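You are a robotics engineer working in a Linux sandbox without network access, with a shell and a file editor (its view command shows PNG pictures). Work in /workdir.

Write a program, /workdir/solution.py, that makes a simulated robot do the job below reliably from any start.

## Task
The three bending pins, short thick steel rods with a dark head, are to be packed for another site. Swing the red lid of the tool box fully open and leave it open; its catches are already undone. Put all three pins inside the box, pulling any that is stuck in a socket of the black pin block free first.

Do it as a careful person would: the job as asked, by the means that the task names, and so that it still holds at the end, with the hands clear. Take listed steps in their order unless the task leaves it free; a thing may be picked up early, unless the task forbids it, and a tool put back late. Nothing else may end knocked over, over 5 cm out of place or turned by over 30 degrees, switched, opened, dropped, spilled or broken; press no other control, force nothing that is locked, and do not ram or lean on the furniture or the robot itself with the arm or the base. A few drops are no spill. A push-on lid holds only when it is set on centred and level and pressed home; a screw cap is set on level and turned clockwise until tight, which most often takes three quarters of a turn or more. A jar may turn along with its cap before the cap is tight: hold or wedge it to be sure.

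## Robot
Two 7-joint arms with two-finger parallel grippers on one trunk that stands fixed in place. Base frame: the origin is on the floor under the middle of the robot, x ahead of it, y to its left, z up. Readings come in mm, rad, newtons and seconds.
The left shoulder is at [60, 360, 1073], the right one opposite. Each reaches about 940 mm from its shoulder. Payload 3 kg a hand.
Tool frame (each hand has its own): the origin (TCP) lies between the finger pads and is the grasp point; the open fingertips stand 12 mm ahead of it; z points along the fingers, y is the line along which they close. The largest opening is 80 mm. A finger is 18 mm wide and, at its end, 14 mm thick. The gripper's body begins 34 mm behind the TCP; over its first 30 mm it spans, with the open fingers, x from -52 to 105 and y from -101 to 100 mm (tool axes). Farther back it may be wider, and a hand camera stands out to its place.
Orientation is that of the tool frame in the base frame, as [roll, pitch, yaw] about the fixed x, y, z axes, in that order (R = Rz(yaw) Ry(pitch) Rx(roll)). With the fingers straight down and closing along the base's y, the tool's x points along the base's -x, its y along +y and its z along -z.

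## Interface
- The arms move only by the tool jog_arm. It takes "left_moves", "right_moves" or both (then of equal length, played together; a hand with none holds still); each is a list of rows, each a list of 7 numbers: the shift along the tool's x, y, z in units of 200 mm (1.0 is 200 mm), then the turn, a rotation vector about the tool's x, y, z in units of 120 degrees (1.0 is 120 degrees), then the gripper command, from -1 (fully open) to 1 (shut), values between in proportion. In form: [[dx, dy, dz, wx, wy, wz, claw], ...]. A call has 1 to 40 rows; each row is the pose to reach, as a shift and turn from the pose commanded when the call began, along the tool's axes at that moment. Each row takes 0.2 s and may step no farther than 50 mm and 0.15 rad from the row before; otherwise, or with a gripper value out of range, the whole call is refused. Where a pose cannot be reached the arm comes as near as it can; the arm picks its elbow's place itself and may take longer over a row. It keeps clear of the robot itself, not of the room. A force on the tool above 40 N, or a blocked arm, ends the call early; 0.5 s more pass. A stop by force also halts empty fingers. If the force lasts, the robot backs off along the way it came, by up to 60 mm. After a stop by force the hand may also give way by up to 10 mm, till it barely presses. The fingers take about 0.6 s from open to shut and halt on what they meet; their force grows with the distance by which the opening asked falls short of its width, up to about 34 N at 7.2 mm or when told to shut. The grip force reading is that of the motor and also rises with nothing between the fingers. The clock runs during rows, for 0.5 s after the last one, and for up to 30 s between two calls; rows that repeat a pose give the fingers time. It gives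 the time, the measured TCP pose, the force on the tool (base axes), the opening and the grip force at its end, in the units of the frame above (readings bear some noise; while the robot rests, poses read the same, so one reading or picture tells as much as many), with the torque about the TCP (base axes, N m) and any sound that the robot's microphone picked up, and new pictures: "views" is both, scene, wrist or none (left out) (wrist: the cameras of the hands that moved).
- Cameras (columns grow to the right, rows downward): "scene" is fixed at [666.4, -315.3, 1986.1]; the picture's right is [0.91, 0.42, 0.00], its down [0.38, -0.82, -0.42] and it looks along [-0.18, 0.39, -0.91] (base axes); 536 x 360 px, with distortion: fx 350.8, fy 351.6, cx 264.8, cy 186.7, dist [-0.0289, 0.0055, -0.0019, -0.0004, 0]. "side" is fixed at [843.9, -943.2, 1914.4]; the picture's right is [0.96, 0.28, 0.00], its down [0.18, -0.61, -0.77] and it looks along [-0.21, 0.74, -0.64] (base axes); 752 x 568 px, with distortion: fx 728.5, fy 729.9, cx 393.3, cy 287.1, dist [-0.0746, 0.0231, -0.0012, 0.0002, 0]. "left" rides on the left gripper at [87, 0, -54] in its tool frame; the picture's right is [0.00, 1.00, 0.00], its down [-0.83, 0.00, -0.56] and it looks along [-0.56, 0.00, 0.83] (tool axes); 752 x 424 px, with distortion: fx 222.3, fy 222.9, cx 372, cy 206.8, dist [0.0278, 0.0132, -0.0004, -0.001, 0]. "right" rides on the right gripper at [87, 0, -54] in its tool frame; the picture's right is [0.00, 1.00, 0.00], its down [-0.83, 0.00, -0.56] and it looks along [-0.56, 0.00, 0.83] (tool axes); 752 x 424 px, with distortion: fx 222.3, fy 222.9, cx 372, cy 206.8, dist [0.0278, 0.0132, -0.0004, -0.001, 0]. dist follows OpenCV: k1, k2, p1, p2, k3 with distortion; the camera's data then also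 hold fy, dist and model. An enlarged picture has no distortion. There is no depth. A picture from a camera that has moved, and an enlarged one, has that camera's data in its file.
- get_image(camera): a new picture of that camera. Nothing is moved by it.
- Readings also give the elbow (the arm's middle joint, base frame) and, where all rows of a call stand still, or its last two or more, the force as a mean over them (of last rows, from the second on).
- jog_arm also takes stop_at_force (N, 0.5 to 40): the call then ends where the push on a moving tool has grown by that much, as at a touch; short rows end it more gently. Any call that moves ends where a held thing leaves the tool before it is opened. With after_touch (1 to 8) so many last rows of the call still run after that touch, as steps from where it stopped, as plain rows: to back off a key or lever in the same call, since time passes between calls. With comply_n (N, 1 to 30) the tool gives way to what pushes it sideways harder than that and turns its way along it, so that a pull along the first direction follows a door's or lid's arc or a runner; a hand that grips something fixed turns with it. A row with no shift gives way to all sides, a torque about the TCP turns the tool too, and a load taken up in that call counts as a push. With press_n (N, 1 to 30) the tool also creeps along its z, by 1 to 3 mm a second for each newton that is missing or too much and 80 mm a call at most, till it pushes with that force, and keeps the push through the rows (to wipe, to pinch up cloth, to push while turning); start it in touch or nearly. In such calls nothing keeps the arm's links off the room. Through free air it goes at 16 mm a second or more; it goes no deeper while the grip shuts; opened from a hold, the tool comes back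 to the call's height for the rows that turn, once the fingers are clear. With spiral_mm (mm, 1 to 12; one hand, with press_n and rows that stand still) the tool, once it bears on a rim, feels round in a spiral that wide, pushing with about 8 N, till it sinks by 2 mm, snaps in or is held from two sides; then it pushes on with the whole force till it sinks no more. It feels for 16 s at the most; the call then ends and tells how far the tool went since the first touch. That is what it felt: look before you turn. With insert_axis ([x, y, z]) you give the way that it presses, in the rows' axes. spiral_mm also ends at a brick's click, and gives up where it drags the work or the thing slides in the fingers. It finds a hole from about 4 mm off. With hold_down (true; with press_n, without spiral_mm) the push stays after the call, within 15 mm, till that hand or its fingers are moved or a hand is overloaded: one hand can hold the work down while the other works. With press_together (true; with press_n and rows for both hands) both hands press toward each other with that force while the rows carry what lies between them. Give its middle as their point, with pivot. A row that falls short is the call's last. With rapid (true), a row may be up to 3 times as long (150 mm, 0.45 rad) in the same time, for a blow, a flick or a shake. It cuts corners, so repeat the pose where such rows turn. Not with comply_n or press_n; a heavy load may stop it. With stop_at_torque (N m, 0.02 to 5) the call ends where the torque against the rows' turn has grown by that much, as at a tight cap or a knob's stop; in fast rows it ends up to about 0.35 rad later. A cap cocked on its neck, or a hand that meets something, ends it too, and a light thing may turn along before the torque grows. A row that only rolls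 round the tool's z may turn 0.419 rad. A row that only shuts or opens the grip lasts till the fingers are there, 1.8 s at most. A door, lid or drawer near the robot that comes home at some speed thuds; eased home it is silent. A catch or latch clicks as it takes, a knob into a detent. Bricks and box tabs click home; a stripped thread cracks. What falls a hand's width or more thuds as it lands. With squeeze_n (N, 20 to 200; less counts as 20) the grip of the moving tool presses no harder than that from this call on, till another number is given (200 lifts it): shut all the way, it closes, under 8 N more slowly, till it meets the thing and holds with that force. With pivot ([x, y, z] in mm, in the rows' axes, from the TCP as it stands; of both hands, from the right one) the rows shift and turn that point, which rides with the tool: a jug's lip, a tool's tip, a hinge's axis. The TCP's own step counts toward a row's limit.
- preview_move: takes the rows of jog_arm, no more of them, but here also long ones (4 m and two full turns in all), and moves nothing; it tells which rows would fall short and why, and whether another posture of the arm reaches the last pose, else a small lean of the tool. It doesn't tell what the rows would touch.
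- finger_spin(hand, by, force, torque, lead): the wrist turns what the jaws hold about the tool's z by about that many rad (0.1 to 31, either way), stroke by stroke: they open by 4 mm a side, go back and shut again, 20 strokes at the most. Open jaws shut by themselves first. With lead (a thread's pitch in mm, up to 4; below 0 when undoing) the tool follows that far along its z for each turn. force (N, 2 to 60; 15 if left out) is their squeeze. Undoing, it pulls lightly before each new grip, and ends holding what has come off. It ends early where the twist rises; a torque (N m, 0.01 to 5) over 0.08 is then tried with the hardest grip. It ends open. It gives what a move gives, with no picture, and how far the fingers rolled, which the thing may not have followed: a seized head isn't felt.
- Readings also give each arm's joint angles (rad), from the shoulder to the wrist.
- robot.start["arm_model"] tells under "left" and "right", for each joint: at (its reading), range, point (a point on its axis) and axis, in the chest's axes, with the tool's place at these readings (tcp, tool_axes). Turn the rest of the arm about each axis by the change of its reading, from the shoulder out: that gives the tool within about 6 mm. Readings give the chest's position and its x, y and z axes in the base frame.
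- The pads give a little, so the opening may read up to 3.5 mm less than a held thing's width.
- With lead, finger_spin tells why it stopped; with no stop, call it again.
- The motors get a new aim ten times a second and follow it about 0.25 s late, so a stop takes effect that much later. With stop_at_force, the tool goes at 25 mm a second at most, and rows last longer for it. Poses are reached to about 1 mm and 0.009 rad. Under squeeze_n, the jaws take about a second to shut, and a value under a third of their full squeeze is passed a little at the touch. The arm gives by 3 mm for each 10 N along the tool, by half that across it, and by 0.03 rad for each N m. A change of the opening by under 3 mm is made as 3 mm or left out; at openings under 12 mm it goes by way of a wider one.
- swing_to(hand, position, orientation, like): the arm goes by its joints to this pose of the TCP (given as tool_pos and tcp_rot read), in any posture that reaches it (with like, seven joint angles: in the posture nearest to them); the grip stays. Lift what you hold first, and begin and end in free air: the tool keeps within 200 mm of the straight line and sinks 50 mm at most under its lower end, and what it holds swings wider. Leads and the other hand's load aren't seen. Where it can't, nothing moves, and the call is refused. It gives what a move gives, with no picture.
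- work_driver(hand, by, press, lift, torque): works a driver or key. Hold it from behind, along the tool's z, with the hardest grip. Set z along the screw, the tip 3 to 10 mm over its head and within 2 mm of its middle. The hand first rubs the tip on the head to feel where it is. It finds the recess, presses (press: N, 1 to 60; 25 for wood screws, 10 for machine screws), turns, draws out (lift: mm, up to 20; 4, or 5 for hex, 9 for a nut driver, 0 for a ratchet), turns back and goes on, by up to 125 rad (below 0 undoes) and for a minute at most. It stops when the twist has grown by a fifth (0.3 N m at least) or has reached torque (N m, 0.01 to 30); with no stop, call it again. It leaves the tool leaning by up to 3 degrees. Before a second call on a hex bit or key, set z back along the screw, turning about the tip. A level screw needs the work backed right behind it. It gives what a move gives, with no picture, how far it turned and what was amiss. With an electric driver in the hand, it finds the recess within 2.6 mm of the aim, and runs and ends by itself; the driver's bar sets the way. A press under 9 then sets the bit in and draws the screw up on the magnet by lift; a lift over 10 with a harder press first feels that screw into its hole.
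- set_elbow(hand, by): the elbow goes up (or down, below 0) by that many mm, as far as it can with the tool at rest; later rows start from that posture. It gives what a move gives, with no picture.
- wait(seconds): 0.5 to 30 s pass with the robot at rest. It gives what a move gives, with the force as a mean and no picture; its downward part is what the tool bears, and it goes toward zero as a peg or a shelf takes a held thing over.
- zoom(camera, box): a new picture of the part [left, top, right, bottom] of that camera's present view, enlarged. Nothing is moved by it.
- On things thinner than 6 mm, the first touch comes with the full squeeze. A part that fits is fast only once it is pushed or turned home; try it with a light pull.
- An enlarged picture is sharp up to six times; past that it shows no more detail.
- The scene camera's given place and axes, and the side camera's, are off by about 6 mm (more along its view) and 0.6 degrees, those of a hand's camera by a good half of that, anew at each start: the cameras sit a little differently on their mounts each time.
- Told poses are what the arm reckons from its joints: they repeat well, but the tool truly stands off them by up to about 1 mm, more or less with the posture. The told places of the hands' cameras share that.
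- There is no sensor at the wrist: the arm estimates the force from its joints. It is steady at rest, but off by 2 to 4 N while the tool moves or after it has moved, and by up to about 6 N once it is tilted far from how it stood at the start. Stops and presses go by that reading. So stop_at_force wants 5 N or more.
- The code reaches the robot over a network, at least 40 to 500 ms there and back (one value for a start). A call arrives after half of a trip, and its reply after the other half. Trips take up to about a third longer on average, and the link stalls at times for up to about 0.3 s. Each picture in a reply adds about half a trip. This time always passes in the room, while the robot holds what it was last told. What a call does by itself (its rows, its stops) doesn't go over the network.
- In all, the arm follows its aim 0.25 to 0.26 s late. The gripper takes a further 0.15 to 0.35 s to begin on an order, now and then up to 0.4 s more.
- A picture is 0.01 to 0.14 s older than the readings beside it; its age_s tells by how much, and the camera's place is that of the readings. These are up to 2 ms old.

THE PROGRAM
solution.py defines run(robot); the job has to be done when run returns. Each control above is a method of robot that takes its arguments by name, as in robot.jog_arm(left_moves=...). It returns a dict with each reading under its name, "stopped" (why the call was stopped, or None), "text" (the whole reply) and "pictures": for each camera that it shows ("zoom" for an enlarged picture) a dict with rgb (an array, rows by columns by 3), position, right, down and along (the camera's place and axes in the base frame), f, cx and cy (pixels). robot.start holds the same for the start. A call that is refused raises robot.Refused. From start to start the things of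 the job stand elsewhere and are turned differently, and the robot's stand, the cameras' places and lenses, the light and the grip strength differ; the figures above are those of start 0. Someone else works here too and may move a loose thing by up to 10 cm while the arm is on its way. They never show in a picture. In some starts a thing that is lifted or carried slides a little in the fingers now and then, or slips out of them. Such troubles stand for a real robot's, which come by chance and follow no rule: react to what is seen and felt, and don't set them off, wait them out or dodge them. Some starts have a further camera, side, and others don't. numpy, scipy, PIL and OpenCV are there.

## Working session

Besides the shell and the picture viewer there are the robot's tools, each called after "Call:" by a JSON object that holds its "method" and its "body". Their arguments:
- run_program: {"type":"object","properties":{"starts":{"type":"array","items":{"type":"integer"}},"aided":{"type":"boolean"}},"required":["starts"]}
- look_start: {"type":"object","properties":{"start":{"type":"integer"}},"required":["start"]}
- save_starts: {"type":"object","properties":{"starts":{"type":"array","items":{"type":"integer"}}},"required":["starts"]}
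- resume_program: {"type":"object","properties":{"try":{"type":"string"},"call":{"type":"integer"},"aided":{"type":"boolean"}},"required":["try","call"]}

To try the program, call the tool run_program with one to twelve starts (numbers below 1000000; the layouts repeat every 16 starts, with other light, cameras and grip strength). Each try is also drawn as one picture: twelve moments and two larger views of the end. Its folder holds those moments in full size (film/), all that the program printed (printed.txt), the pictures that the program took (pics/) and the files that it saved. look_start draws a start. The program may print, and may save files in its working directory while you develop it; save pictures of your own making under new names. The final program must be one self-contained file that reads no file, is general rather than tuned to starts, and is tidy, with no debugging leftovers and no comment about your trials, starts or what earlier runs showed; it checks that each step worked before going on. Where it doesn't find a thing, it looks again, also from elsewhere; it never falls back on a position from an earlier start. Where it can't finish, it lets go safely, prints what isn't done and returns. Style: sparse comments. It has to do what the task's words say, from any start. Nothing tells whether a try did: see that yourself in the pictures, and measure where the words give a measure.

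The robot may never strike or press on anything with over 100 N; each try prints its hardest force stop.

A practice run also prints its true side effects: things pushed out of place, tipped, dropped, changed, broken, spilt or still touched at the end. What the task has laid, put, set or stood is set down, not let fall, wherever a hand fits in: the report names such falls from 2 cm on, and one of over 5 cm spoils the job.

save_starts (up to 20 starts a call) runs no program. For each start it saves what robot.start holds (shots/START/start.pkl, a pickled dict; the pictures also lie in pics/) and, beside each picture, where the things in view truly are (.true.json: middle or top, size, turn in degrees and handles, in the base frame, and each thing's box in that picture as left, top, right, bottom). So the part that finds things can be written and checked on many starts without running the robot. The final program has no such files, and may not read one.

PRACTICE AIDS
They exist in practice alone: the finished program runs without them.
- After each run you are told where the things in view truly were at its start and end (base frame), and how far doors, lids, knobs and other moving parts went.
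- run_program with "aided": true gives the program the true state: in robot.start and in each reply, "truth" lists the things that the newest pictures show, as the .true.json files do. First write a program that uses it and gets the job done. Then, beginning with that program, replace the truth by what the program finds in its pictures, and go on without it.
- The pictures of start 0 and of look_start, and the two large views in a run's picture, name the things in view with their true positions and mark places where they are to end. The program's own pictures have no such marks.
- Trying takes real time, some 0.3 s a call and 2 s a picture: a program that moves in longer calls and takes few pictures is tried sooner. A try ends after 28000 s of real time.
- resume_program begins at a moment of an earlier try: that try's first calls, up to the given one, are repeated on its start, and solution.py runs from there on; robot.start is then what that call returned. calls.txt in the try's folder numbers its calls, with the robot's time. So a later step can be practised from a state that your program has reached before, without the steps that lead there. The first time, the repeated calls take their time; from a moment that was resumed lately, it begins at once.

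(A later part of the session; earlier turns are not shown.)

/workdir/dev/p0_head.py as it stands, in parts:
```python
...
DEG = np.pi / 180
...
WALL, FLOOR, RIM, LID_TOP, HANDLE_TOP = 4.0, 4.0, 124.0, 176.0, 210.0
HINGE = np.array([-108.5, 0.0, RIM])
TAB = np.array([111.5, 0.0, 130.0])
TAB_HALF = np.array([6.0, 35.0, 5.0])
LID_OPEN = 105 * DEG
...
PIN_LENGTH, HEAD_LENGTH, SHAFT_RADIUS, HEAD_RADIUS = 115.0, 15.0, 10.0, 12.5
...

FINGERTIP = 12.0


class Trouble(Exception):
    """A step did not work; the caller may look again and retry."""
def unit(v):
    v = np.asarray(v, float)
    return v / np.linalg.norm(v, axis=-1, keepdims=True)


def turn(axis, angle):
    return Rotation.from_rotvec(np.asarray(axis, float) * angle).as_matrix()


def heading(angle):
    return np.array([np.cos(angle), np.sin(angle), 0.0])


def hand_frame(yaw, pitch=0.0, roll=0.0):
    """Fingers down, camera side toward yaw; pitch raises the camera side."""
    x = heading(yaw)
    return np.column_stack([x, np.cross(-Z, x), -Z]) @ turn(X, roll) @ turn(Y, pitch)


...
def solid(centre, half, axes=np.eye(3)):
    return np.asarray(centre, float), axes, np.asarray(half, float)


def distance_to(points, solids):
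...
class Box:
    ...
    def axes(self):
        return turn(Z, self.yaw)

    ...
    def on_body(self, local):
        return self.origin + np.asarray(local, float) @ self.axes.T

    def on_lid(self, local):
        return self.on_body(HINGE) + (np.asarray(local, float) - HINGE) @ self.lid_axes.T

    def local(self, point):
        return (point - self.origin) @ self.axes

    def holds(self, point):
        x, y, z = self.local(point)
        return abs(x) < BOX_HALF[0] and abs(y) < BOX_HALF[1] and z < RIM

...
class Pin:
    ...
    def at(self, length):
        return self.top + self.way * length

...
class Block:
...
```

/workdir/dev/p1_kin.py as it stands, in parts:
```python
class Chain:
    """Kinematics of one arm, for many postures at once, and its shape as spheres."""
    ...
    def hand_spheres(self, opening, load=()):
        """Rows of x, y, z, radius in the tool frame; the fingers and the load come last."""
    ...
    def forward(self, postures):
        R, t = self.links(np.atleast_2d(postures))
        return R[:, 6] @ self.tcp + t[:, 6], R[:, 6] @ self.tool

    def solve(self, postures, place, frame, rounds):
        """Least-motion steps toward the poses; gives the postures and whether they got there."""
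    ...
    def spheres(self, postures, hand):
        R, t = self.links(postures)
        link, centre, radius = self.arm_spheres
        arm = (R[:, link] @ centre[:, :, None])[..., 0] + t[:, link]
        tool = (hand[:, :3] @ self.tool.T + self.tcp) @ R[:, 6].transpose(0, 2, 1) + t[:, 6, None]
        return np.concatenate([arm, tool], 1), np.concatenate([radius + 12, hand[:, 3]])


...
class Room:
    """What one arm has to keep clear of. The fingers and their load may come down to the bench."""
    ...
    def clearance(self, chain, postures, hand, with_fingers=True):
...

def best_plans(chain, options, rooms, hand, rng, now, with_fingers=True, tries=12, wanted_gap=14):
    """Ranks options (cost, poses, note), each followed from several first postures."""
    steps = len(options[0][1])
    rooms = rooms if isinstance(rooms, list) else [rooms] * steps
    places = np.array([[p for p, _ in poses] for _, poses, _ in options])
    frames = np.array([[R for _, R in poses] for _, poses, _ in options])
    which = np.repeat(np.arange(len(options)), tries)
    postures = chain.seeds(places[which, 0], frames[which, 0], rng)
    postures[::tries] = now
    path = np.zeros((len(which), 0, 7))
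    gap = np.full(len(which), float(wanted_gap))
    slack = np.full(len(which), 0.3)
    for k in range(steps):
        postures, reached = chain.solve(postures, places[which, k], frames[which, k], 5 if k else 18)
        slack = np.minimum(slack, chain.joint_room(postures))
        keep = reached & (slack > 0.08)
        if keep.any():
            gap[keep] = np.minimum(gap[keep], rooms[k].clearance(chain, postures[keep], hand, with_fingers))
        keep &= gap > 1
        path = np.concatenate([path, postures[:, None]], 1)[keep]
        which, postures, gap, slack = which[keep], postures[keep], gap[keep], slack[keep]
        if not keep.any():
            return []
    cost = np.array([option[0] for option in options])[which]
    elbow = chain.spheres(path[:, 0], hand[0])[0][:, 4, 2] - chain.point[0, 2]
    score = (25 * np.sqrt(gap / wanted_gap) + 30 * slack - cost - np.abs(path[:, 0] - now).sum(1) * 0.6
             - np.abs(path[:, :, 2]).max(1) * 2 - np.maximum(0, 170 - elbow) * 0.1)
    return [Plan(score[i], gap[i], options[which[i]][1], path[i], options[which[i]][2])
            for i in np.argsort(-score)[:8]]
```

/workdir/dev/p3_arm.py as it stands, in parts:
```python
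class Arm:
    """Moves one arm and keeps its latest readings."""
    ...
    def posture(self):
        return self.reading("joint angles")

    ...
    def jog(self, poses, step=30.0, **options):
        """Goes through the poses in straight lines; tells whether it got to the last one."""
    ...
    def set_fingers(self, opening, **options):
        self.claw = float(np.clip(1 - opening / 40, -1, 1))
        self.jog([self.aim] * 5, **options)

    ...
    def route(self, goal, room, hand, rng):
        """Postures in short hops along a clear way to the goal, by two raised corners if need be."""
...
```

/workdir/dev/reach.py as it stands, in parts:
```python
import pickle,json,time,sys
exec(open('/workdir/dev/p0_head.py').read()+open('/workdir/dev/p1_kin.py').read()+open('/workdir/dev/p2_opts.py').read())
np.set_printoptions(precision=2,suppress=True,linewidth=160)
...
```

View /workdir/view/a.png

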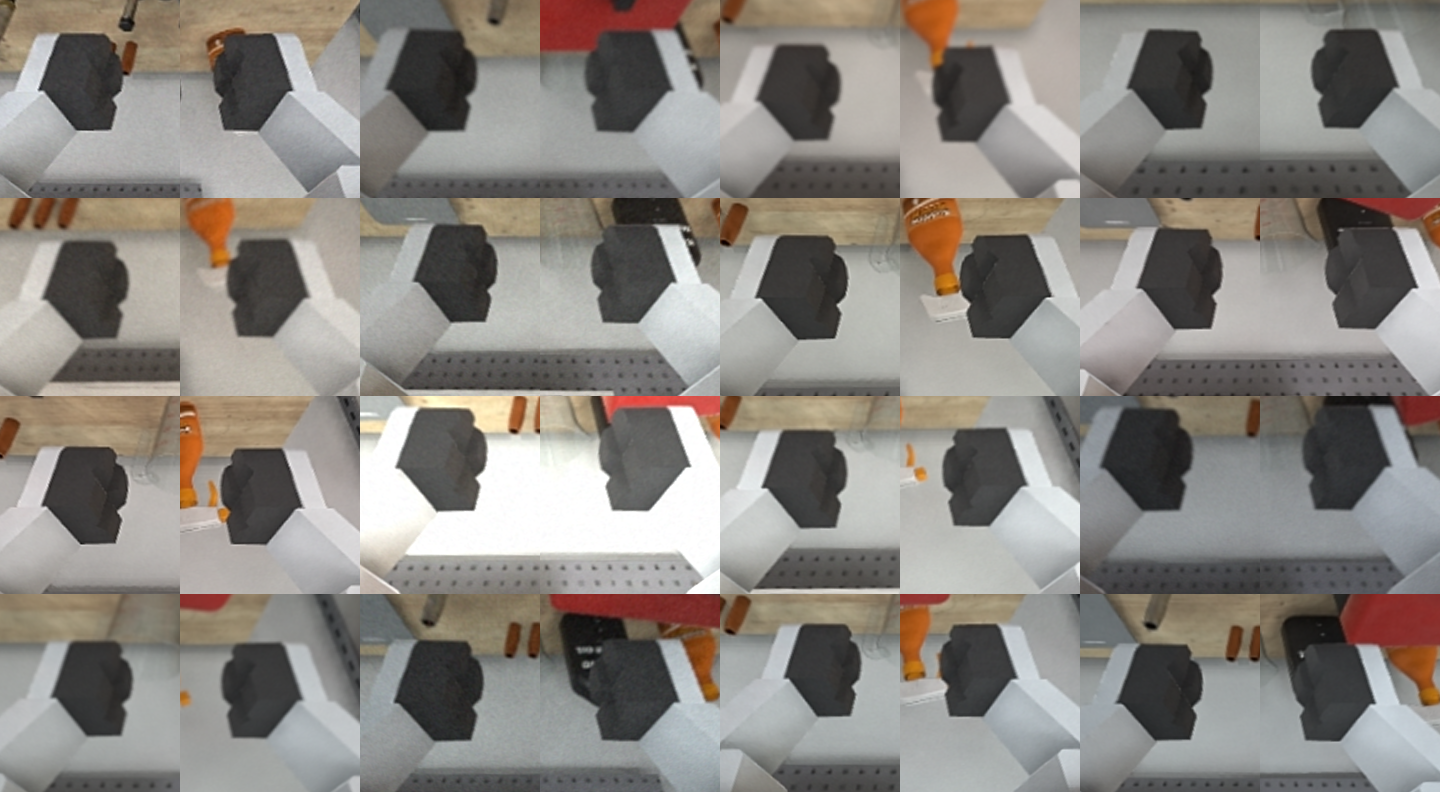

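```bash
cd /workdir && cat > dev/p2_opts.py <<'EOF'
TAB_GRIP = TAB + [2.0, 0, 0]
PAD_CORNER = np.array([4.0, 0.0, 7.0])
NECK, HEAD = 28.0, 9.0
APPROACH_OPENING, RELEASE_OPENING = 42.0, 30.0
PIN_SPACING = 46.0


@dataclass
class Grip:
    """A pin in the pads: its end on the camera's side lies reach from the TCP and dips by slope."""
    slope: float
    reach: float
    head_first: bool = False

    def load(self):
        way = np.array([np.cos(self.slope), 0, np.sin(self.slope)])
        return [(*(way * t), 12) for t in np.linspace(self.reach - PIN_LENGTH + 10, self.reach - 10, 6)]

    def laid(self, spot, yaw):
        way = heading(yaw)
        end = spot + way * self.reach + Z * 11
        return Pin(end, -way) if self.head_first else Pin(end - way * PIN_LENGTH, way)


def backed_off(pose, distance):
    return pose[0] - pose[1][:, 2] * distance, pose[1]


def raised(pose, height):
    return pose[0] + Z * height, pose[1]


def lid_swing(box, first_lean, last_lean, side, steps):
    """The pads pinch the tab's two ends with their leading corner, and the tab swivels between them."""
    poses = []
    for t in np.linspace(0, 1, steps):
        lean = first_lean + (last_lean - first_lean) * t
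        frame = hand_frame(box.yaw + (np.pi if side > 0 else 0), lean * side)
        grip = replace(box, lid=t * LID_OPEN).on_lid(TAB_GRIP)
        poses.append((grip - frame @ (PAD_CORNER * [side, 1, 1]), frame))
    return poses


def lid_options(box):
    options = []
    for side, leans in ((1, (22, 30, 40)), (-1, (32, 40, 48))):
        for first in leans:
            for last in (60, 45, 30, 15, 0, -15):
                note = first * DEG, last * DEG, side
                swing = lid_swing(box, *note, 9)
                poses = [backed_off(swing[0], 90)] + swing + [backed_off(swing[-1], 40)]
                options.append((abs(first - 30) * 0.1 + abs(last - 5) * 0.1 + (side < 0) * 3, poses, note))
    return options


def pick_options(pin):
    """Poses: above, close above, grip, half lifted, lifted."""
    options = []
    if pin.upright:
        for yaw in np.arange(0, 360, 15) * DEG:
            for length, lean in ((NECK, 15), (NECK, 25), (NECK, 35), (NECK, 45), (HEAD, 20), (HEAD, 35)):
                grip = pin.at(length), hand_frame(yaw, -lean * DEG)
                poses = [backed_off(grip, 80), backed_off(grip, 40), grip, raised(grip, 30), raised(grip, 55)]
                options.append((abs(lean - 25) * 0.15 + (length == HEAD) * 9, poses,
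                                Grip((90 - lean) * DEG, PIN_LENGTH - length)))
        return options
    along = np.arctan2(pin.way[1], pin.way[0])
    for head_first in (False, True):
        for pitch in (0, 10, 20):
            for roll in (0, -12, 12):
                for reach in (60, 72, 50):
                    middle = pin.at(reach if head_first else PIN_LENGTH - reach)
                    grip = (middle + Z * (3 + 0.14 * pitch + 0.3 * abs(roll)),
                            hand_frame(along + np.pi * head_first, pitch * DEG, roll * DEG))
                    poses = [raised(grip, 110), raised(grip, 45), grip, raised(grip, 20), raised(grip, 50)]
                    options.append((pitch * 0.15 + abs(roll) * 0.6 + abs(reach - 60) * 0.15, poses,
                                    Grip(pitch * DEG, reach, head_first)))
    return options


def lay_poses(spot, yaw, roll, grip, height):
    """Lowers a held pin from over height till it lies level with the TCP over spot.

    A steep pin is set down on its end and swivels in the pads as the hand sinks.
    """
    if grip.slope < 25 * DEG:
        pitch = max(grip.slope, 0)
        end = spot + Z * (FINGERTIP + 2.5 + 8 * pitch + 18 * abs(roll)), hand_frame(yaw, pitch, roll)
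        return [raised(end, h) for h in (height + 45, *np.linspace(height * 0.8, 20, 4), 10, 0)]
    first = min(grip.slope, 48 * DEG)
    poses = []
    for t in np.linspace(0, 1, 5):
        dip = first + (3 * DEG - first) * t
        place = spot + heading(yaw) * grip.reach * (1 - np.cos(dip)) * 0.5
        place = place + Z * (grip.reach * np.sin(dip) + SHAFT_RADIUS * np.cos(dip) + 18 * abs(roll) * t)
        poses.append((place, hand_frame(yaw, (grip.slope - first) * (1 - t), roll)))
    return [raised(poses[0], height + 35), raised(poses[0], height / 2 + 10)] + poses


def gap_between(a, b):
    along = np.linspace(0, PIN_LENGTH, 12)[:, None]
    return np.linalg.norm(a.at(along)[:, None, :2] - b.at(along)[None, :, :2], axis=2).min()


def box_options(box, grip, packed, shoulder):
    """Places across the box, filled from the end nearest to the arm."""
    near = np.sign(box.local(shoulder)[1])
    options = []
    for y in np.linspace(-86, 86, 23):
        for way in (1, -1):
            for skew, roll in ((0, 0), (0, -10), (0, 10), (-20, 0), (20, 0)):
                yaw = box.yaw + (way < 0) * np.pi + skew * DEG
                spot = box.on_body([-28 * way, y, FLOOR])
                laid = grip.laid(spot, yaw)
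                if all(gap_between(laid, pin) >= PIN_SPACING for pin in packed):
                    cost = (86 - y * near) * 0.06 + abs(roll) * 0.5 + abs(skew) * 0.3
                    options.append((cost, lay_poses(spot, yaw, roll * DEG, grip, RIM), laid))
    return options


def look_options(target, yaws, distance, elevations=(67, 55, 78)):
    """Hand poses whose camera has the target well clear of the fingers. yaws: (cost, yaw)."""
    options = []
    for cost, yaw in yaws:
        for rank, elevation in enumerate(np.array(elevations) * DEG):
            for scale in (1.0, 0.85, 1.15):
                frame = hand_frame(yaw, elevation - 67 * DEG)
                camera = target + distance * scale * (heading(yaw) * np.cos(elevation) + Z * np.sin(elevation))
                options.append((cost + 2 * rank + 15 * abs(scale - 1), [(camera - frame @ CAMERA, frame)], None))
    return options


EOF
python3 - <<'EOF'
s=open('/workdir/dev/p0_head.py').read()
s=s.replace("FINGERTIP = 12.0\n","FINGERTIP = 12.0\nCAMERA = np.array([87.0, 0.0, -54.0])\nBENCH = 900.0\n")
open('/workdir/dev/p0_head.py','w').write(s)
EOF
cat > dev/p5_job.py <<'EOF'
class Job:
    def __init__(self, robot):
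        self.robot, self.reply = robot, robot.start
        self.rng = np.random.default_rng(1)
        self.arms = [Arm(self, "right"), Arm(self, "left")]
        self.eyes = Eyes(self)
        self.box = self.block = None
        self.loose, self.packed = [], []
        self.parked = set()

    # Getting about

    def other(self, arm):
        return self.arms[1 - self.arms.index(arm)]

    def room(self, arm, box=None, without=None, alone=False):
        solids = [solid([-90, 0, 1200], [110, 45, 500])]
        things = [box or self.box, self.block] + [pin for pin in self.loose if pin is not without]
        for thing in things:
            solids += thing.solids() if thing else []
        farthest = max([700] + [c[0] + np.abs(axes[0]) @ half for c, axes, half in solids])
        solids.append(solid([farthest + 620, 0, 1200], [500, 2000, 1000]))
        other = self.other(arm)
        centres, radii = other.chain.spheres(other.posture[None], other.chain.hand_spheres(80)[0])
        return Room(BENCH, solids, (centres[0] + Z * 5000 * alone, radii))

    def plans(self, arm, options, rooms, opening, **how):
        if not options:
            return []
        return best_plans(arm.chain, options, rooms, arm.chain.hand_spheres(opening), self.rng, arm.posture, **how)

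    def travel(self, arm, plans, grip=None):
        """Swings to the first posture of the best plan that has a clear way, and gives that plan."""
        hand = arm.chain.hand_spheres(arm.opening, grip.load() if grip else ())
        room = self.room(arm)
        for plan in plans:
            hops = arm.route(plan.postures[0], room, hand, self.rng)
            if hops is None:
                continue
            self.parked.discard(arm)
            for hop in hops:
                arm.swing(hop)
                if grip:
                    self.check_hold(arm)
            return plan
        raise Trouble(f"the {arm.side} arm has no clear way")

    def park(self, arm):
        if arm in self.parked:
            return
        place = np.array([280.0, -470.0 * arm.chain.mirror, 1380.0])
        options = [(0, [(place, hand_frame(yaw * DEG))], None) for yaw in range(0, 360, 45)]
        self.travel(arm, self.plans(arm, options, self.room(arm), 80))
        self.parked.add(arm)

    def nearest_arms(self, point):
        return sorted(self.arms, key=lambda arm: np.linalg.norm(arm.chain.point[0] - point))

    def look(self, options, arms):
        for arm in arms:
            if self.plans(arm, options, self.room(arm, alone=True), 80):
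                self.park(self.other(arm))
                self.travel(arm, self.plans(arm, options, self.room(arm), 80))
                return self.eyes.view(arm)
        raise Trouble("no arm can look there")

    def look_at_box(self, arms=None):
        box = self.box
        opened = box.lid > 0
        yaws = [(abs(k) * 0.1, box.yaw + k * DEG) for k in (0, -25, 25, -50, 50)]
        yaws += [(cost + 6 + 10 * opened, yaw + np.pi) for cost, yaw in yaws]
        target = box.on_body([-20, 0, RIM] if opened else [20, 0, LID_TOP])
        options = look_options(target, yaws, 360 if opened else 280)
        return self.look(options, arms or self.nearest_arms(box.origin))

    # Finding things

    def find_box(self):
        self.box = self.eyes.spot_box()
        for attempt in range(4):
            if self.box:
                box = self.eyes.fit_box([self.look_at_box()], self.box)
                if box:
                    self.box = box
                    return
            self.box = self.eyes.spot_box([self.look_over_bench(attempt + 2)]) or self.box
        raise Trouble("the tool box was not found")

    def look_over_bench(self, number):
        x, y, yaw = SURVEY[number % len(SURVEY)]
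        target = np.array([x, y, BENCH])
        yaws = [(abs(k) * 0.15, (yaw + k) * DEG) for k in (0, -20, 20, -45, 45)]
        return self.look(look_options(target, yaws, 430), self.nearest_arms(target))

    def find_pins(self):
        views = []
        for number in range(len(SURVEY)):
            try:
                views.append(self.look_over_bench(number))
            except Trouble:
                continue
            if len(views) >= 3:
                self.block, self.loose = self.eyes.find_pins(views, self.box, self.block)
                if len(self.loose) + len(self.packed) >= 3:
                    return

    # The lid

    def lid_plans(self, arm, **how):
        angles = [0, *np.linspace(0, LID_OPEN, 9), LID_OPEN]
        rooms = [self.room(arm, replace(self.box, lid=angle), **how) for angle in angles]
        return self.plans(arm, lid_options(self.box), rooms, 80, with_fingers=False, tries=24)

    def open_lid(self):
        choices = [(plans[0].score, arm) for arm in self.arms if (plans := self.lid_plans(arm, alone=True))]
        if not choices:
            raise Trouble("neither arm can swing the lid")
        arm = max(choices, key=lambda choice: choice[0])[1]
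        self.park(self.other(arm))
        arm.set_fingers(80)
        plan = self.travel(arm, self.lid_plans(arm))
        try:
            for distance in (60, 0):
                box = self.eyes.fit_box([self.eyes.view(arm)], self.box, close=True)
                if box is None or np.linalg.norm(box.on_lid(TAB) - self.box.on_lid(TAB)) > 15:
                    raise Trouble("the tab is not where it was")
                self.box = box
                swing = lid_swing(box, *plan.note, 36)
                if not arm.jog([backed_off(swing[0], max(distance, 30)), backed_off(swing[0], distance)],
                               10, stop_at_force=10):
                    raise Trouble("the hand met something on its way to the tab")
            arm.set_fingers(0, squeeze_n=20)
            for first in range(1, len(swing), 7):
                if abs(arm.opening - 2 * TAB_HALF[1]) > 5:
                    raise Trouble("the tab is not in the fingers")
                if not arm.jog(swing[first:first + 7], 13, stop_at_force=25):
                    arm.jog(swing[first::-1], 13, stop_at_force=25)
                    raise Trouble("the lid did not follow")
            self.box = replace(box, lid=LID_OPEN)
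        finally:
            arm.set_fingers(80)
            arm.jog([backed_off(arm.aim, 40 if self.box.lid else 90)], stop_at_force=20)

    # The pins

    def check_hold(self, arm):
        if not 14 < arm.opening < 29:
            raise Trouble("the pin is not in the fingers")

    def pick_plans(self, arm, pin, **how):
        return self.plans(arm, pick_options(pin), self.room(arm, without=pin, **how), APPROACH_OPENING)

    def box_plans(self, arm, grip, **how):
        options = box_options(self.box, grip, self.packed, arm.chain.point[0])
        return self.plans(arm, options, self.room(arm, **how), RELEASE_OPENING, tries=8)

    def relay_plans(self, arm, grip, pin):
        """Places on the bench from which the other arm can take the pin."""
        other = self.other(arm)
        places = []
        for spot in self.eyes.free_spots(self.box, self.loose):
            for yaw in np.arange(0, 360, 45) * DEG:
                laid = grip.laid(spot - heading(yaw) * (grip.reach - PIN_LENGTH / 2), yaw)
                places.append((spot - heading(yaw) * (grip.reach - PIN_LENGTH / 2), yaw, laid))
        options = [(0, pick_options(laid)[0][1], k) for k, (_, _, laid) in enumerate(places)]
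        takes = self.plans(other, options, self.room(other, without=pin, alone=True), APPROACH_OPENING,
                           tries=4, keep=200)
        scores = {plan.note: plan.score for plan in takes[::-1]}
        options = [(-score, lay_poses(*places[k][:2], 0, grip, 50), places[k][2]) for k, score in scores.items()]
        return self.plans(arm, options, self.room(arm, without=pin, alone=True), RELEASE_OPENING)

    def choose_move(self):
        """The easiest pin, the arm for it, and whether that arm can take it all the way."""
        choices = []
        for arm in self.arms:
            picks = [(plans[0], pin) for pin in self.loose if (plans := self.pick_plans(arm, pin, alone=True))]
            if picks:
                plan, pin = max(picks, key=lambda pick: pick[0].score)
                lays = self.box_plans(arm, plan.note, alone=True)
                direct = bool(lays) and lays[0].gap > 7
                if direct or self.relay_plans(arm, plan.note, pin):
                    choices.append((plan.score + 100 * direct, arm, pin, direct))
                elif lays:
                    choices.append((plan.score - 100, arm, pin, True))
        if not choices:
            raise Trouble("no pin can be taken to the box")
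        return max(choices, key=lambda choice: choice[0])[1:]

    def pick(self, arm, pin):
        self.park(self.other(arm))
        arm.set_fingers(APPROACH_OPENING)
        plan = self.travel(arm, self.pick_plans(arm, pin))
        poses, shift = plan.poses, np.zeros(3)
        try:
            for stage in (1, 2):
                seen = self.eyes.refind_pin(self.eyes.view(arm), pin, self.block)
                if seen is None or np.linalg.norm(seen.middle - pin.middle) > 15 or seen.way @ pin.way < 0.985:
                    raise Trouble("the pin is not where it was")
                shift = seen.middle - pin.middle
                way = [(place + shift, frame) for place, frame in poses[1:stage + 1]]
                if not arm.jog(way, 10, stop_at_force=12):
                    raise Trouble("the hand met something on its way to the pin")
            arm.set_fingers(0, squeeze_n=200)
            self.check_hold(arm)
            self.lift(arm, [(place + shift, frame) for place, frame in poses[2:]], pin)
            self.check_hold(arm)
        except Trouble:
            arm.set_fingers(APPROACH_OPENING)
            arm.jog([(poses[0][0] + shift, poses[0][1])], stop_at_force=20)
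            raise
        self.loose = [p for p in self.loose if p is not pin]
        return plan.note

    def lift(self, arm, poses, pin):
        if arm.jog(poses[1:], 6, stop_at_force=36):
            return
        raise Trouble("the pin did not come free")

    def lay(self, arm, plans, grip):
        plan = self.travel(arm, plans, grip)
        self.eyes.view(arm)
        done = arm.jog(plan.poses[1:], 8, stop_at_force=25)
        self.check_hold(arm)
        if not done:
            arm.jog([plan.poses[0]], stop_at_force=25)
            raise Trouble("the pin met something on its way down")
        arm.set_fingers(RELEASE_OPENING)
        arm.jog([raised(arm.aim, plan.poses[0][0][2] - arm.aim[0][2])], stop_at_force=20)
        self.eyes.view(arm)
        return plan.note

    def move_pin(self):
        arm, pin, direct = self.choose_move()
        grip = self.pick(arm, pin)
        if direct:
            self.packed.append(self.lay(arm, self.box_plans(arm, grip), grip))
        else:
            self.loose.append(self.lay(arm, self.relay_plans(arm, grip, None), grip))

    def take_stock(self):
        view = self.look_at_box()
        box = self.eyes.fit_box([view], self.box)
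        if box is None:
            self.find_box()
            view = self.look_at_box()
        else:
            self.box = box
        self.packed = self.eyes.pins_in_box([view], self.box) if self.box.lid else []

    def do(self):
        self.find_box()
        self.find_pins()
        for _ in range(14):
            try:
                if not self.box.lid:
                    self.open_lid()
                    self.take_stock()
                elif len(self.packed) < 3:
                    self.move_pin()
                else:
                    self.take_stock()
                    if len(self.packed) >= 3 and self.box.lid:
                        break
            except Trouble as trouble:
                print("trouble:", trouble)
                self.take_stock()
                self.find_pins()
        for arm in self.arms:
            self.park(arm)


SURVEY = [(620, -330, 180), (640, -200, -90), (600, -60, 180), (560, 200, 180), (560, -520, 180), (560, 450, 180)]


def run(robot):
    Job(robot).do()
EOF
python3 - <<'EOF'
s=open('/workdir/dev/p1_kin.py').read()
s=s.replace("tries=12, wanted_gap=14):","tries=12, keep=8):").replace("wanted_gap","WANTED_GAP")
s=s.replace("keep = reached &","good = reached &").replace("if keep.any():","if good.any():").replace("gap[keep] = np.minimum(gap[keep], rooms[k].clearance(chain, postures[keep],","gap[good] = np.minimum(gap[good], rooms[k].clearance(chain, postures[good],")
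s=s.replace("keep &= gap","good &= gap").replace("1)[keep]","1)[good]").replace("which[keep], postures[keep], gap[keep], slack[keep]","which[good], postures[good], gap[good], slack[good]").replace("if not keep.any()","if not good.any()").replace("[:8]]","[:keep]]")
s=s.replace("float(WANTED_GAP)","WANTED_GAP")
open('/workdir/dev/p1_kin.py','w').write(s)
s=open('/workdir/dev/p0_head.py').read()
s=s.replace("BENCH = 900.0\n","BENCH = 900.0\nWANTED_GAP = 14.0\n")
open('/workdir/dev/p0_head.py','w').write(s)
EOF
cat > dev/truth_eyes.py <<'EOF'
class Eyes:
    def __init__(self,rig): self.rig=rig; self.known={}; self.note(rig.robot.start)
    def note(self,rep):
        for n in('tool box lid','bending pin'):
            t=[o for o in rep['truth'] if o['name']==n]
            if t: self.known[n]=t
    def view(self,arm):
        r=self.rig.robot.get_image(camera=arm.side); self.note(r); return r
    def spot_box(self,views=()):
        lid=self.known['tool box lid'][0]; ax=unit(lid['axis']); n=np.cross(Z,ax)
        if lid['now']<1: n=unit((np.array(lid['handles'][0])-lid['pivot'])*[1,1,0])
        o=np.array(lid['pivot'])+n*108.5; o[2]=900
        return Box(o,np.arctan2(n[1],n[0]),LID_OPEN if lid['now']>90 else 0.)
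    def fit_box(self,views,guess,close=False): return self.spot_box()
    def pins(self,views):
        seen={}
        for v in views:
            for o in v['truth']:
                if o['name']=='bending pin': seen[tuple(o['centre'])]=o
        out=[]
        for c,o in seen.items():
            way=-Z if o['tilt']<30 else heading((o['yaw']+self.rig.yaw_fix(o))*DEG)
            out.append(Pin(np.array(c)-way*57.5+Z*(o['tilt']>30),way))
        return out
    def find_pins(self,views,box,block):
        pins=[p for p in self.pins(views) if not box.holds(p.middle)]; up=[p for p in pins if p.upright]
        if block is None: block=Block(np.array([*np.mean([p.top for p in up],0)[:2],900]),np.pi/2)
        return block,pins
    def refind_pin(self,view,pin,block):
        c=[p for p in self.pins([view]) if np.linalg.norm(p.middle-pin.middle)<15]
        return Pin(c[0].middle-pin.way*57.5,pin.way) if c else None
    def pins_in_box(self,views,box): return [p for p in self.pins(views) if box.holds(p.middle)]
    def free_spots(self,box,loose):
        b=self.rig.block.origin; out=[]
        for x in np.arange(-260,-90,30):
            for y in np.arange(-100,400,30):
                p=b+[x,y,0]
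                if distance_to(p[None]+Z*50,box.solids()+sum([q.solids() for q in loose],[]))[0]>85 and not box.holds(p): out.append(p)
        return out
EOF
cat > dev/mock.py <<'EOF'
import pickle,json,time,sys
np.set_printoptions(precision=2,suppress=True,linewidth=160)
class Mock:
    class Refused(Exception): pass
    def __init__(s,i,box=None):
        s.start=st=pickle.load(open(f'/workdir/shots/{i}/start.pkl','rb'))
        T=sum([json.load(open(f'/workdir/shots/{i}/pics/000_{c}.true.json'))['things'] for c in('scene','right','left')],[])
        b=[o for o in T if o['name']=='tool box'][0]; s.box=box or Box(np.array([*b['centre'][:2],900.]),(b['yaw']-90)*DEG)
        cs=sorted({tuple(o['centre']) for o in T if o['name']=='bending pin'},key=lambda c:c[1])
        s.pins=[Pin(np.array(c)+Z*57.5,-Z) if c[2]>940 else Pin(np.array(c)-Y*57.5,Y) for c in cs]
        s.ch={h:Chain(st,h) for h in('left','right')}; s.q={h:s.ch[h].rest.copy() for h in s.ch}; s.op={h:80. for h in s.ch}; s.held={h:None for h in s.ch}
        s.t=0; s.n=0; s.pics=0; st.update(s.reply()); s.trace=[]
    def pose(s,h): p,R=s.ch[h].forward(s.q[h]); return p[0],R[0]
    def reply(s):
        r={'stopped':None,'text':'','clock':s.t}; s.n+=1
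        for h in s.ch:
            p,R=s.pose(h); r.update({h+'_tool_pos':p,h+'_tcp_rot':Rotation.from_matrix(R).as_euler('xyz'),h+'_joint angles':s.q[h],h+'_opening':s.op[h],h+'_ft_force':[0,0,0]})
        r['truth']=[{'name':'tool box lid','axis':-s.box.axes[:,1],'pivot':s.box.on_body(HINGE),'now':s.box.lid/DEG,'handles':[s.box.on_lid(TAB)]}]+[{'name':'bending pin','centre':p.middle,'tilt':0 if p.upright else 90,'yaw':np.arctan2(p.way[1],p.way[0])/DEG} for p in s.pins]
        return r
    def get_image(s,camera): s.pics+=1; return s.reply()
    def swing_to(s,hand,position,orientation,like):
        for q in np.linspace(s.q[hand],like,5): s.trace.append((hand,q,s.held[hand] is not None))
        s.q[hand]=np.array(like); s.t+=2.2; return s.reply()
    def jog_arm(s,**kw):
        h='left' if 'left_moves' in kw else 'right'; rows=np.array(kw[h+'_moves']); p0,R0=s.pose(h); assert len(rows)<=40
        for r in rows:
            s.q[h]=s.ch[h].solve(s.q[h][None],p0+R0@r[:3]*200,R0@turn(r[3:6],120*DEG),4)[0][0]; s.t+=.25; s.trace.append((h,s.q[h],s.held[h] is not None))
        p,R=s.pose(h); want=(1-rows[-1,6])*40
        if want<5 and s.held[h] is None:
            s.op[h]=0
            if np.linalg.norm(p-s.box.on_lid(TAB))<15: s.held[h]='lid'; s.op[h]=70
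            for q in s.pins:
                if distance_to(p[None],q.solids())[0]<2: s.held[h]=(q,(q.top-p)@R,q.way@R); s.op[h]=19; s.pins=[x for x in s.pins if x is not q]; break
        elif want>=5:
            if s.held[h]=='lid': s.box=replace(s.box,lid=LID_OPEN if p[2]>1200 else 0)
            elif s.held[h]:
                q,t,w=s.held[h]; d=np.linalg.norm(t); way=unit((R@w)*[1,1,0]); s.pins.append(Pin(p-way*d-Z*3,way))
            s.held[h]=None; s.op[h]=want
        return s.reply()
EOF
cat > dev/mockrun.py <<'EOF'
exec(''.join(open(f'/workdir/dev/{f}.py').read() for f in ['p0_head','p1_kin','p2_opts','p3_arm','truth_eyes','p5_job','mock']))
Job.yaw_fix=lambda s,o:0
def traced(name,fmt):
    f=getattr(Job,name)
    def g(self,*a,**k):
        r=f(self,*a,**k); out.append(fmt(self,a,r)); return r
    setattr(Job,name,g)
last={}
ot=Job.travel
def tr(self,arm,plans,grip=None):
    p=ot(self,arm,plans,grip); last['p']=p; last['a']=arm.side[0]; return p
Job.travel=tr
traced('open_lid',lambda s,a,r:f"lid{last['a']}{np.round(np.array(last['p'].note)/[DEG,DEG,1]).astype(int)}g{last['p'].gap:.0f}")
traced('pick',lambda s,a,r:f"| pick{last['a']}({r.slope/DEG:.0f},{r.reach:.0f})g{last['p'].gap:.0f}")
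traced('lay',lambda s,a,r:(f"box({s.box.local(r.middle)[1]:.0f})" if s.box.holds(r.middle) else f"relay({r.middle[0]:.0f},{r.middle[1]:.0f})")+f"g{last['p'].gap:.0f}")
for i in map(int,sys.argv[1:] or range(16)):
    out=[]; m=Mock(i); t0=time.time()
    try: run(m)
    except Trouble as e: out.append('FAIL '+str(e))
    print(i,sum(m.box.holds(p.middle) for p in m.pins),f'{m.t:.0f}s {m.n}calls cpu{time.time()-t0:.0f}',*out,flush=True)
EOF
export OMP_NUM_THREADS=1 OPENBLAS_NUM_THREADS=1; (timeout 500 python3 dev/mockrun.py 0 1 2 3 4 5 6 7 > /tmp/m1.txt 2>&1 &  timeout 500 python3 dev/mockrun.py 8 9 10 11 12 13 14 15 > /tmp/m2.txt 2>&1; wait); cat /tmp/m1.txt /tmp/m2.txt | uniq -c | cut -c5-330
```

```text
  1 0 3 180s 106calls cpu10 lidr[40 60 -1]g14 | pickr(0,60)g14 box(-78)g14 | pickr(65,87)g14 box(-31)g12 | pickr(70,106)g2 box(16)g11
  1 1 3 182s 107calls cpu19 lidr[30 30  1]g14 | pickr(0,60)g14 box(78)g14 | pickr(65,87)g14 box(31)g12 | pickr(55,87)g11 box(-16)g14
  1 2 3 193s 112calls cpu13 lidr[30 45  1]g14 | pickr(0,60)g14 box(78)g14 | pickr(65,87)g14 box(31)g12 | pickr(65,87)g14 box(-16)g12
  1 3 3 266s 156calls cpu28 lidl[30 30  1]g14 | pickl(0,50)g14 box(70)g14 | pickr(65,87)g14 relay(518,-200)g14 | pickl(0,60)g14 box(16)g14 | pickr(65,87)g14 relay(488,-230)g14 | pickl(0,60)g14 box(-31)g14
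  1 4 3 176s 104calls cpu9 lidl[22  0  1]g14 | pickr(65,87)g14 box(-78)g12 | pickr(65,87)g14 box(-31)g12 | pickr(0,60)g14 box(16)g8
  1 5 3 165s 99calls cpu11 lidl[30  0  1]g14 | pickr(65,87)g14 box(-88)g14 | pickr(65,87)g14 box(-34)g14 | pickr(0,60)g14 box(39)g14
  1 6 3 300s 177calls cpu31 lidl[30 15  1]g14 | pickr(65,87)g14 relay(488,-190)g14 | pickl(10,60)g14 box(86)g5 | pickr(0,60)g14 relay(488,-250)g14 | pickl(0,60)g14 box(0)g14 | pickr(65,87)g14 relay(488,-250)g14 | pickl(0,60)g14 box(-70)g14
  1 7 3 188s 115calls cpu18 lidl[30  0  1]g14 | pickr(65,87)g14 box(-68)g14 | pickr(65,87)g14 box(-13)g14 | pickr(0,60)g14 relay(548,-130)g14 | pickl(0,60)g14 box(55)g14
  1 8 3 225s 132calls cpu18 lidl[40  0 -1]g14 | pickr(65,87)g14 box(76)g11 | pickl(0,50)g14 box(8)g14 | pickr(65,87)g14 relay(488,-230)g14 | pickl(0,60)g14 box(-55)g14
  1 9 3 162s 98calls cpu15 lidl[30 15  1]g14 | pickr(65,87)g14 box(78)g12 | pickr(65,87)g14 box(31)g12 | pickr(0,60)g14 box(-16)g14
  1 10 3 214s 127calls cpu17 lidl[40  0 -1]g14 | pickr(65,87)g14 box(68)g14 | pickl(0,50)g14 box(0)g14 | pickr(65,87)g14 relay(488,-230)g14 | pickl(0,60)g14 box(-47)g14
  1 11 3 175s 104calls cpu14 lidl[22 15  1]g14 | pickr(65,87)g14 box(78)g12 | pickr(0,60)g14 box(31)g14 | pickr(65,87)g14 box(-16)g12
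  1 12 3 165s 99calls cpu14 lidl[22 15  1]g14 | pickl(65,87)g14 box(78)g12 | pickl(55,87)g14 box(31)g14 | pickl(0,50)g14 box(-16)g14
  1 13 3 216s 128calls cpu37 lidl[40 15 -1]g14 | pickr(65,87)g14 box(68)g14 | pickr(0,60)g14 box(-0)g14 | pickr(45,87)g7 relay(538,-230)g14 | pickl(10,60)g14 box(-47)g5
  1 14 3 206s 118calls cpu19 lidl[30 30  1]g14 | pickl(65,87)g14 box(78)g12 | pickl(45,87)g14 box(10)g10 | pickl(0,50)g14 box(-63)g14
  1 15 3 176s 104calls cpu14 lidr[30 30  1]g14 | pickr(0,60)g14 box(78)g14 | pickr(65,87)g14 box(31)g12 | pickr(55,87)g14 box(-16)g14
```

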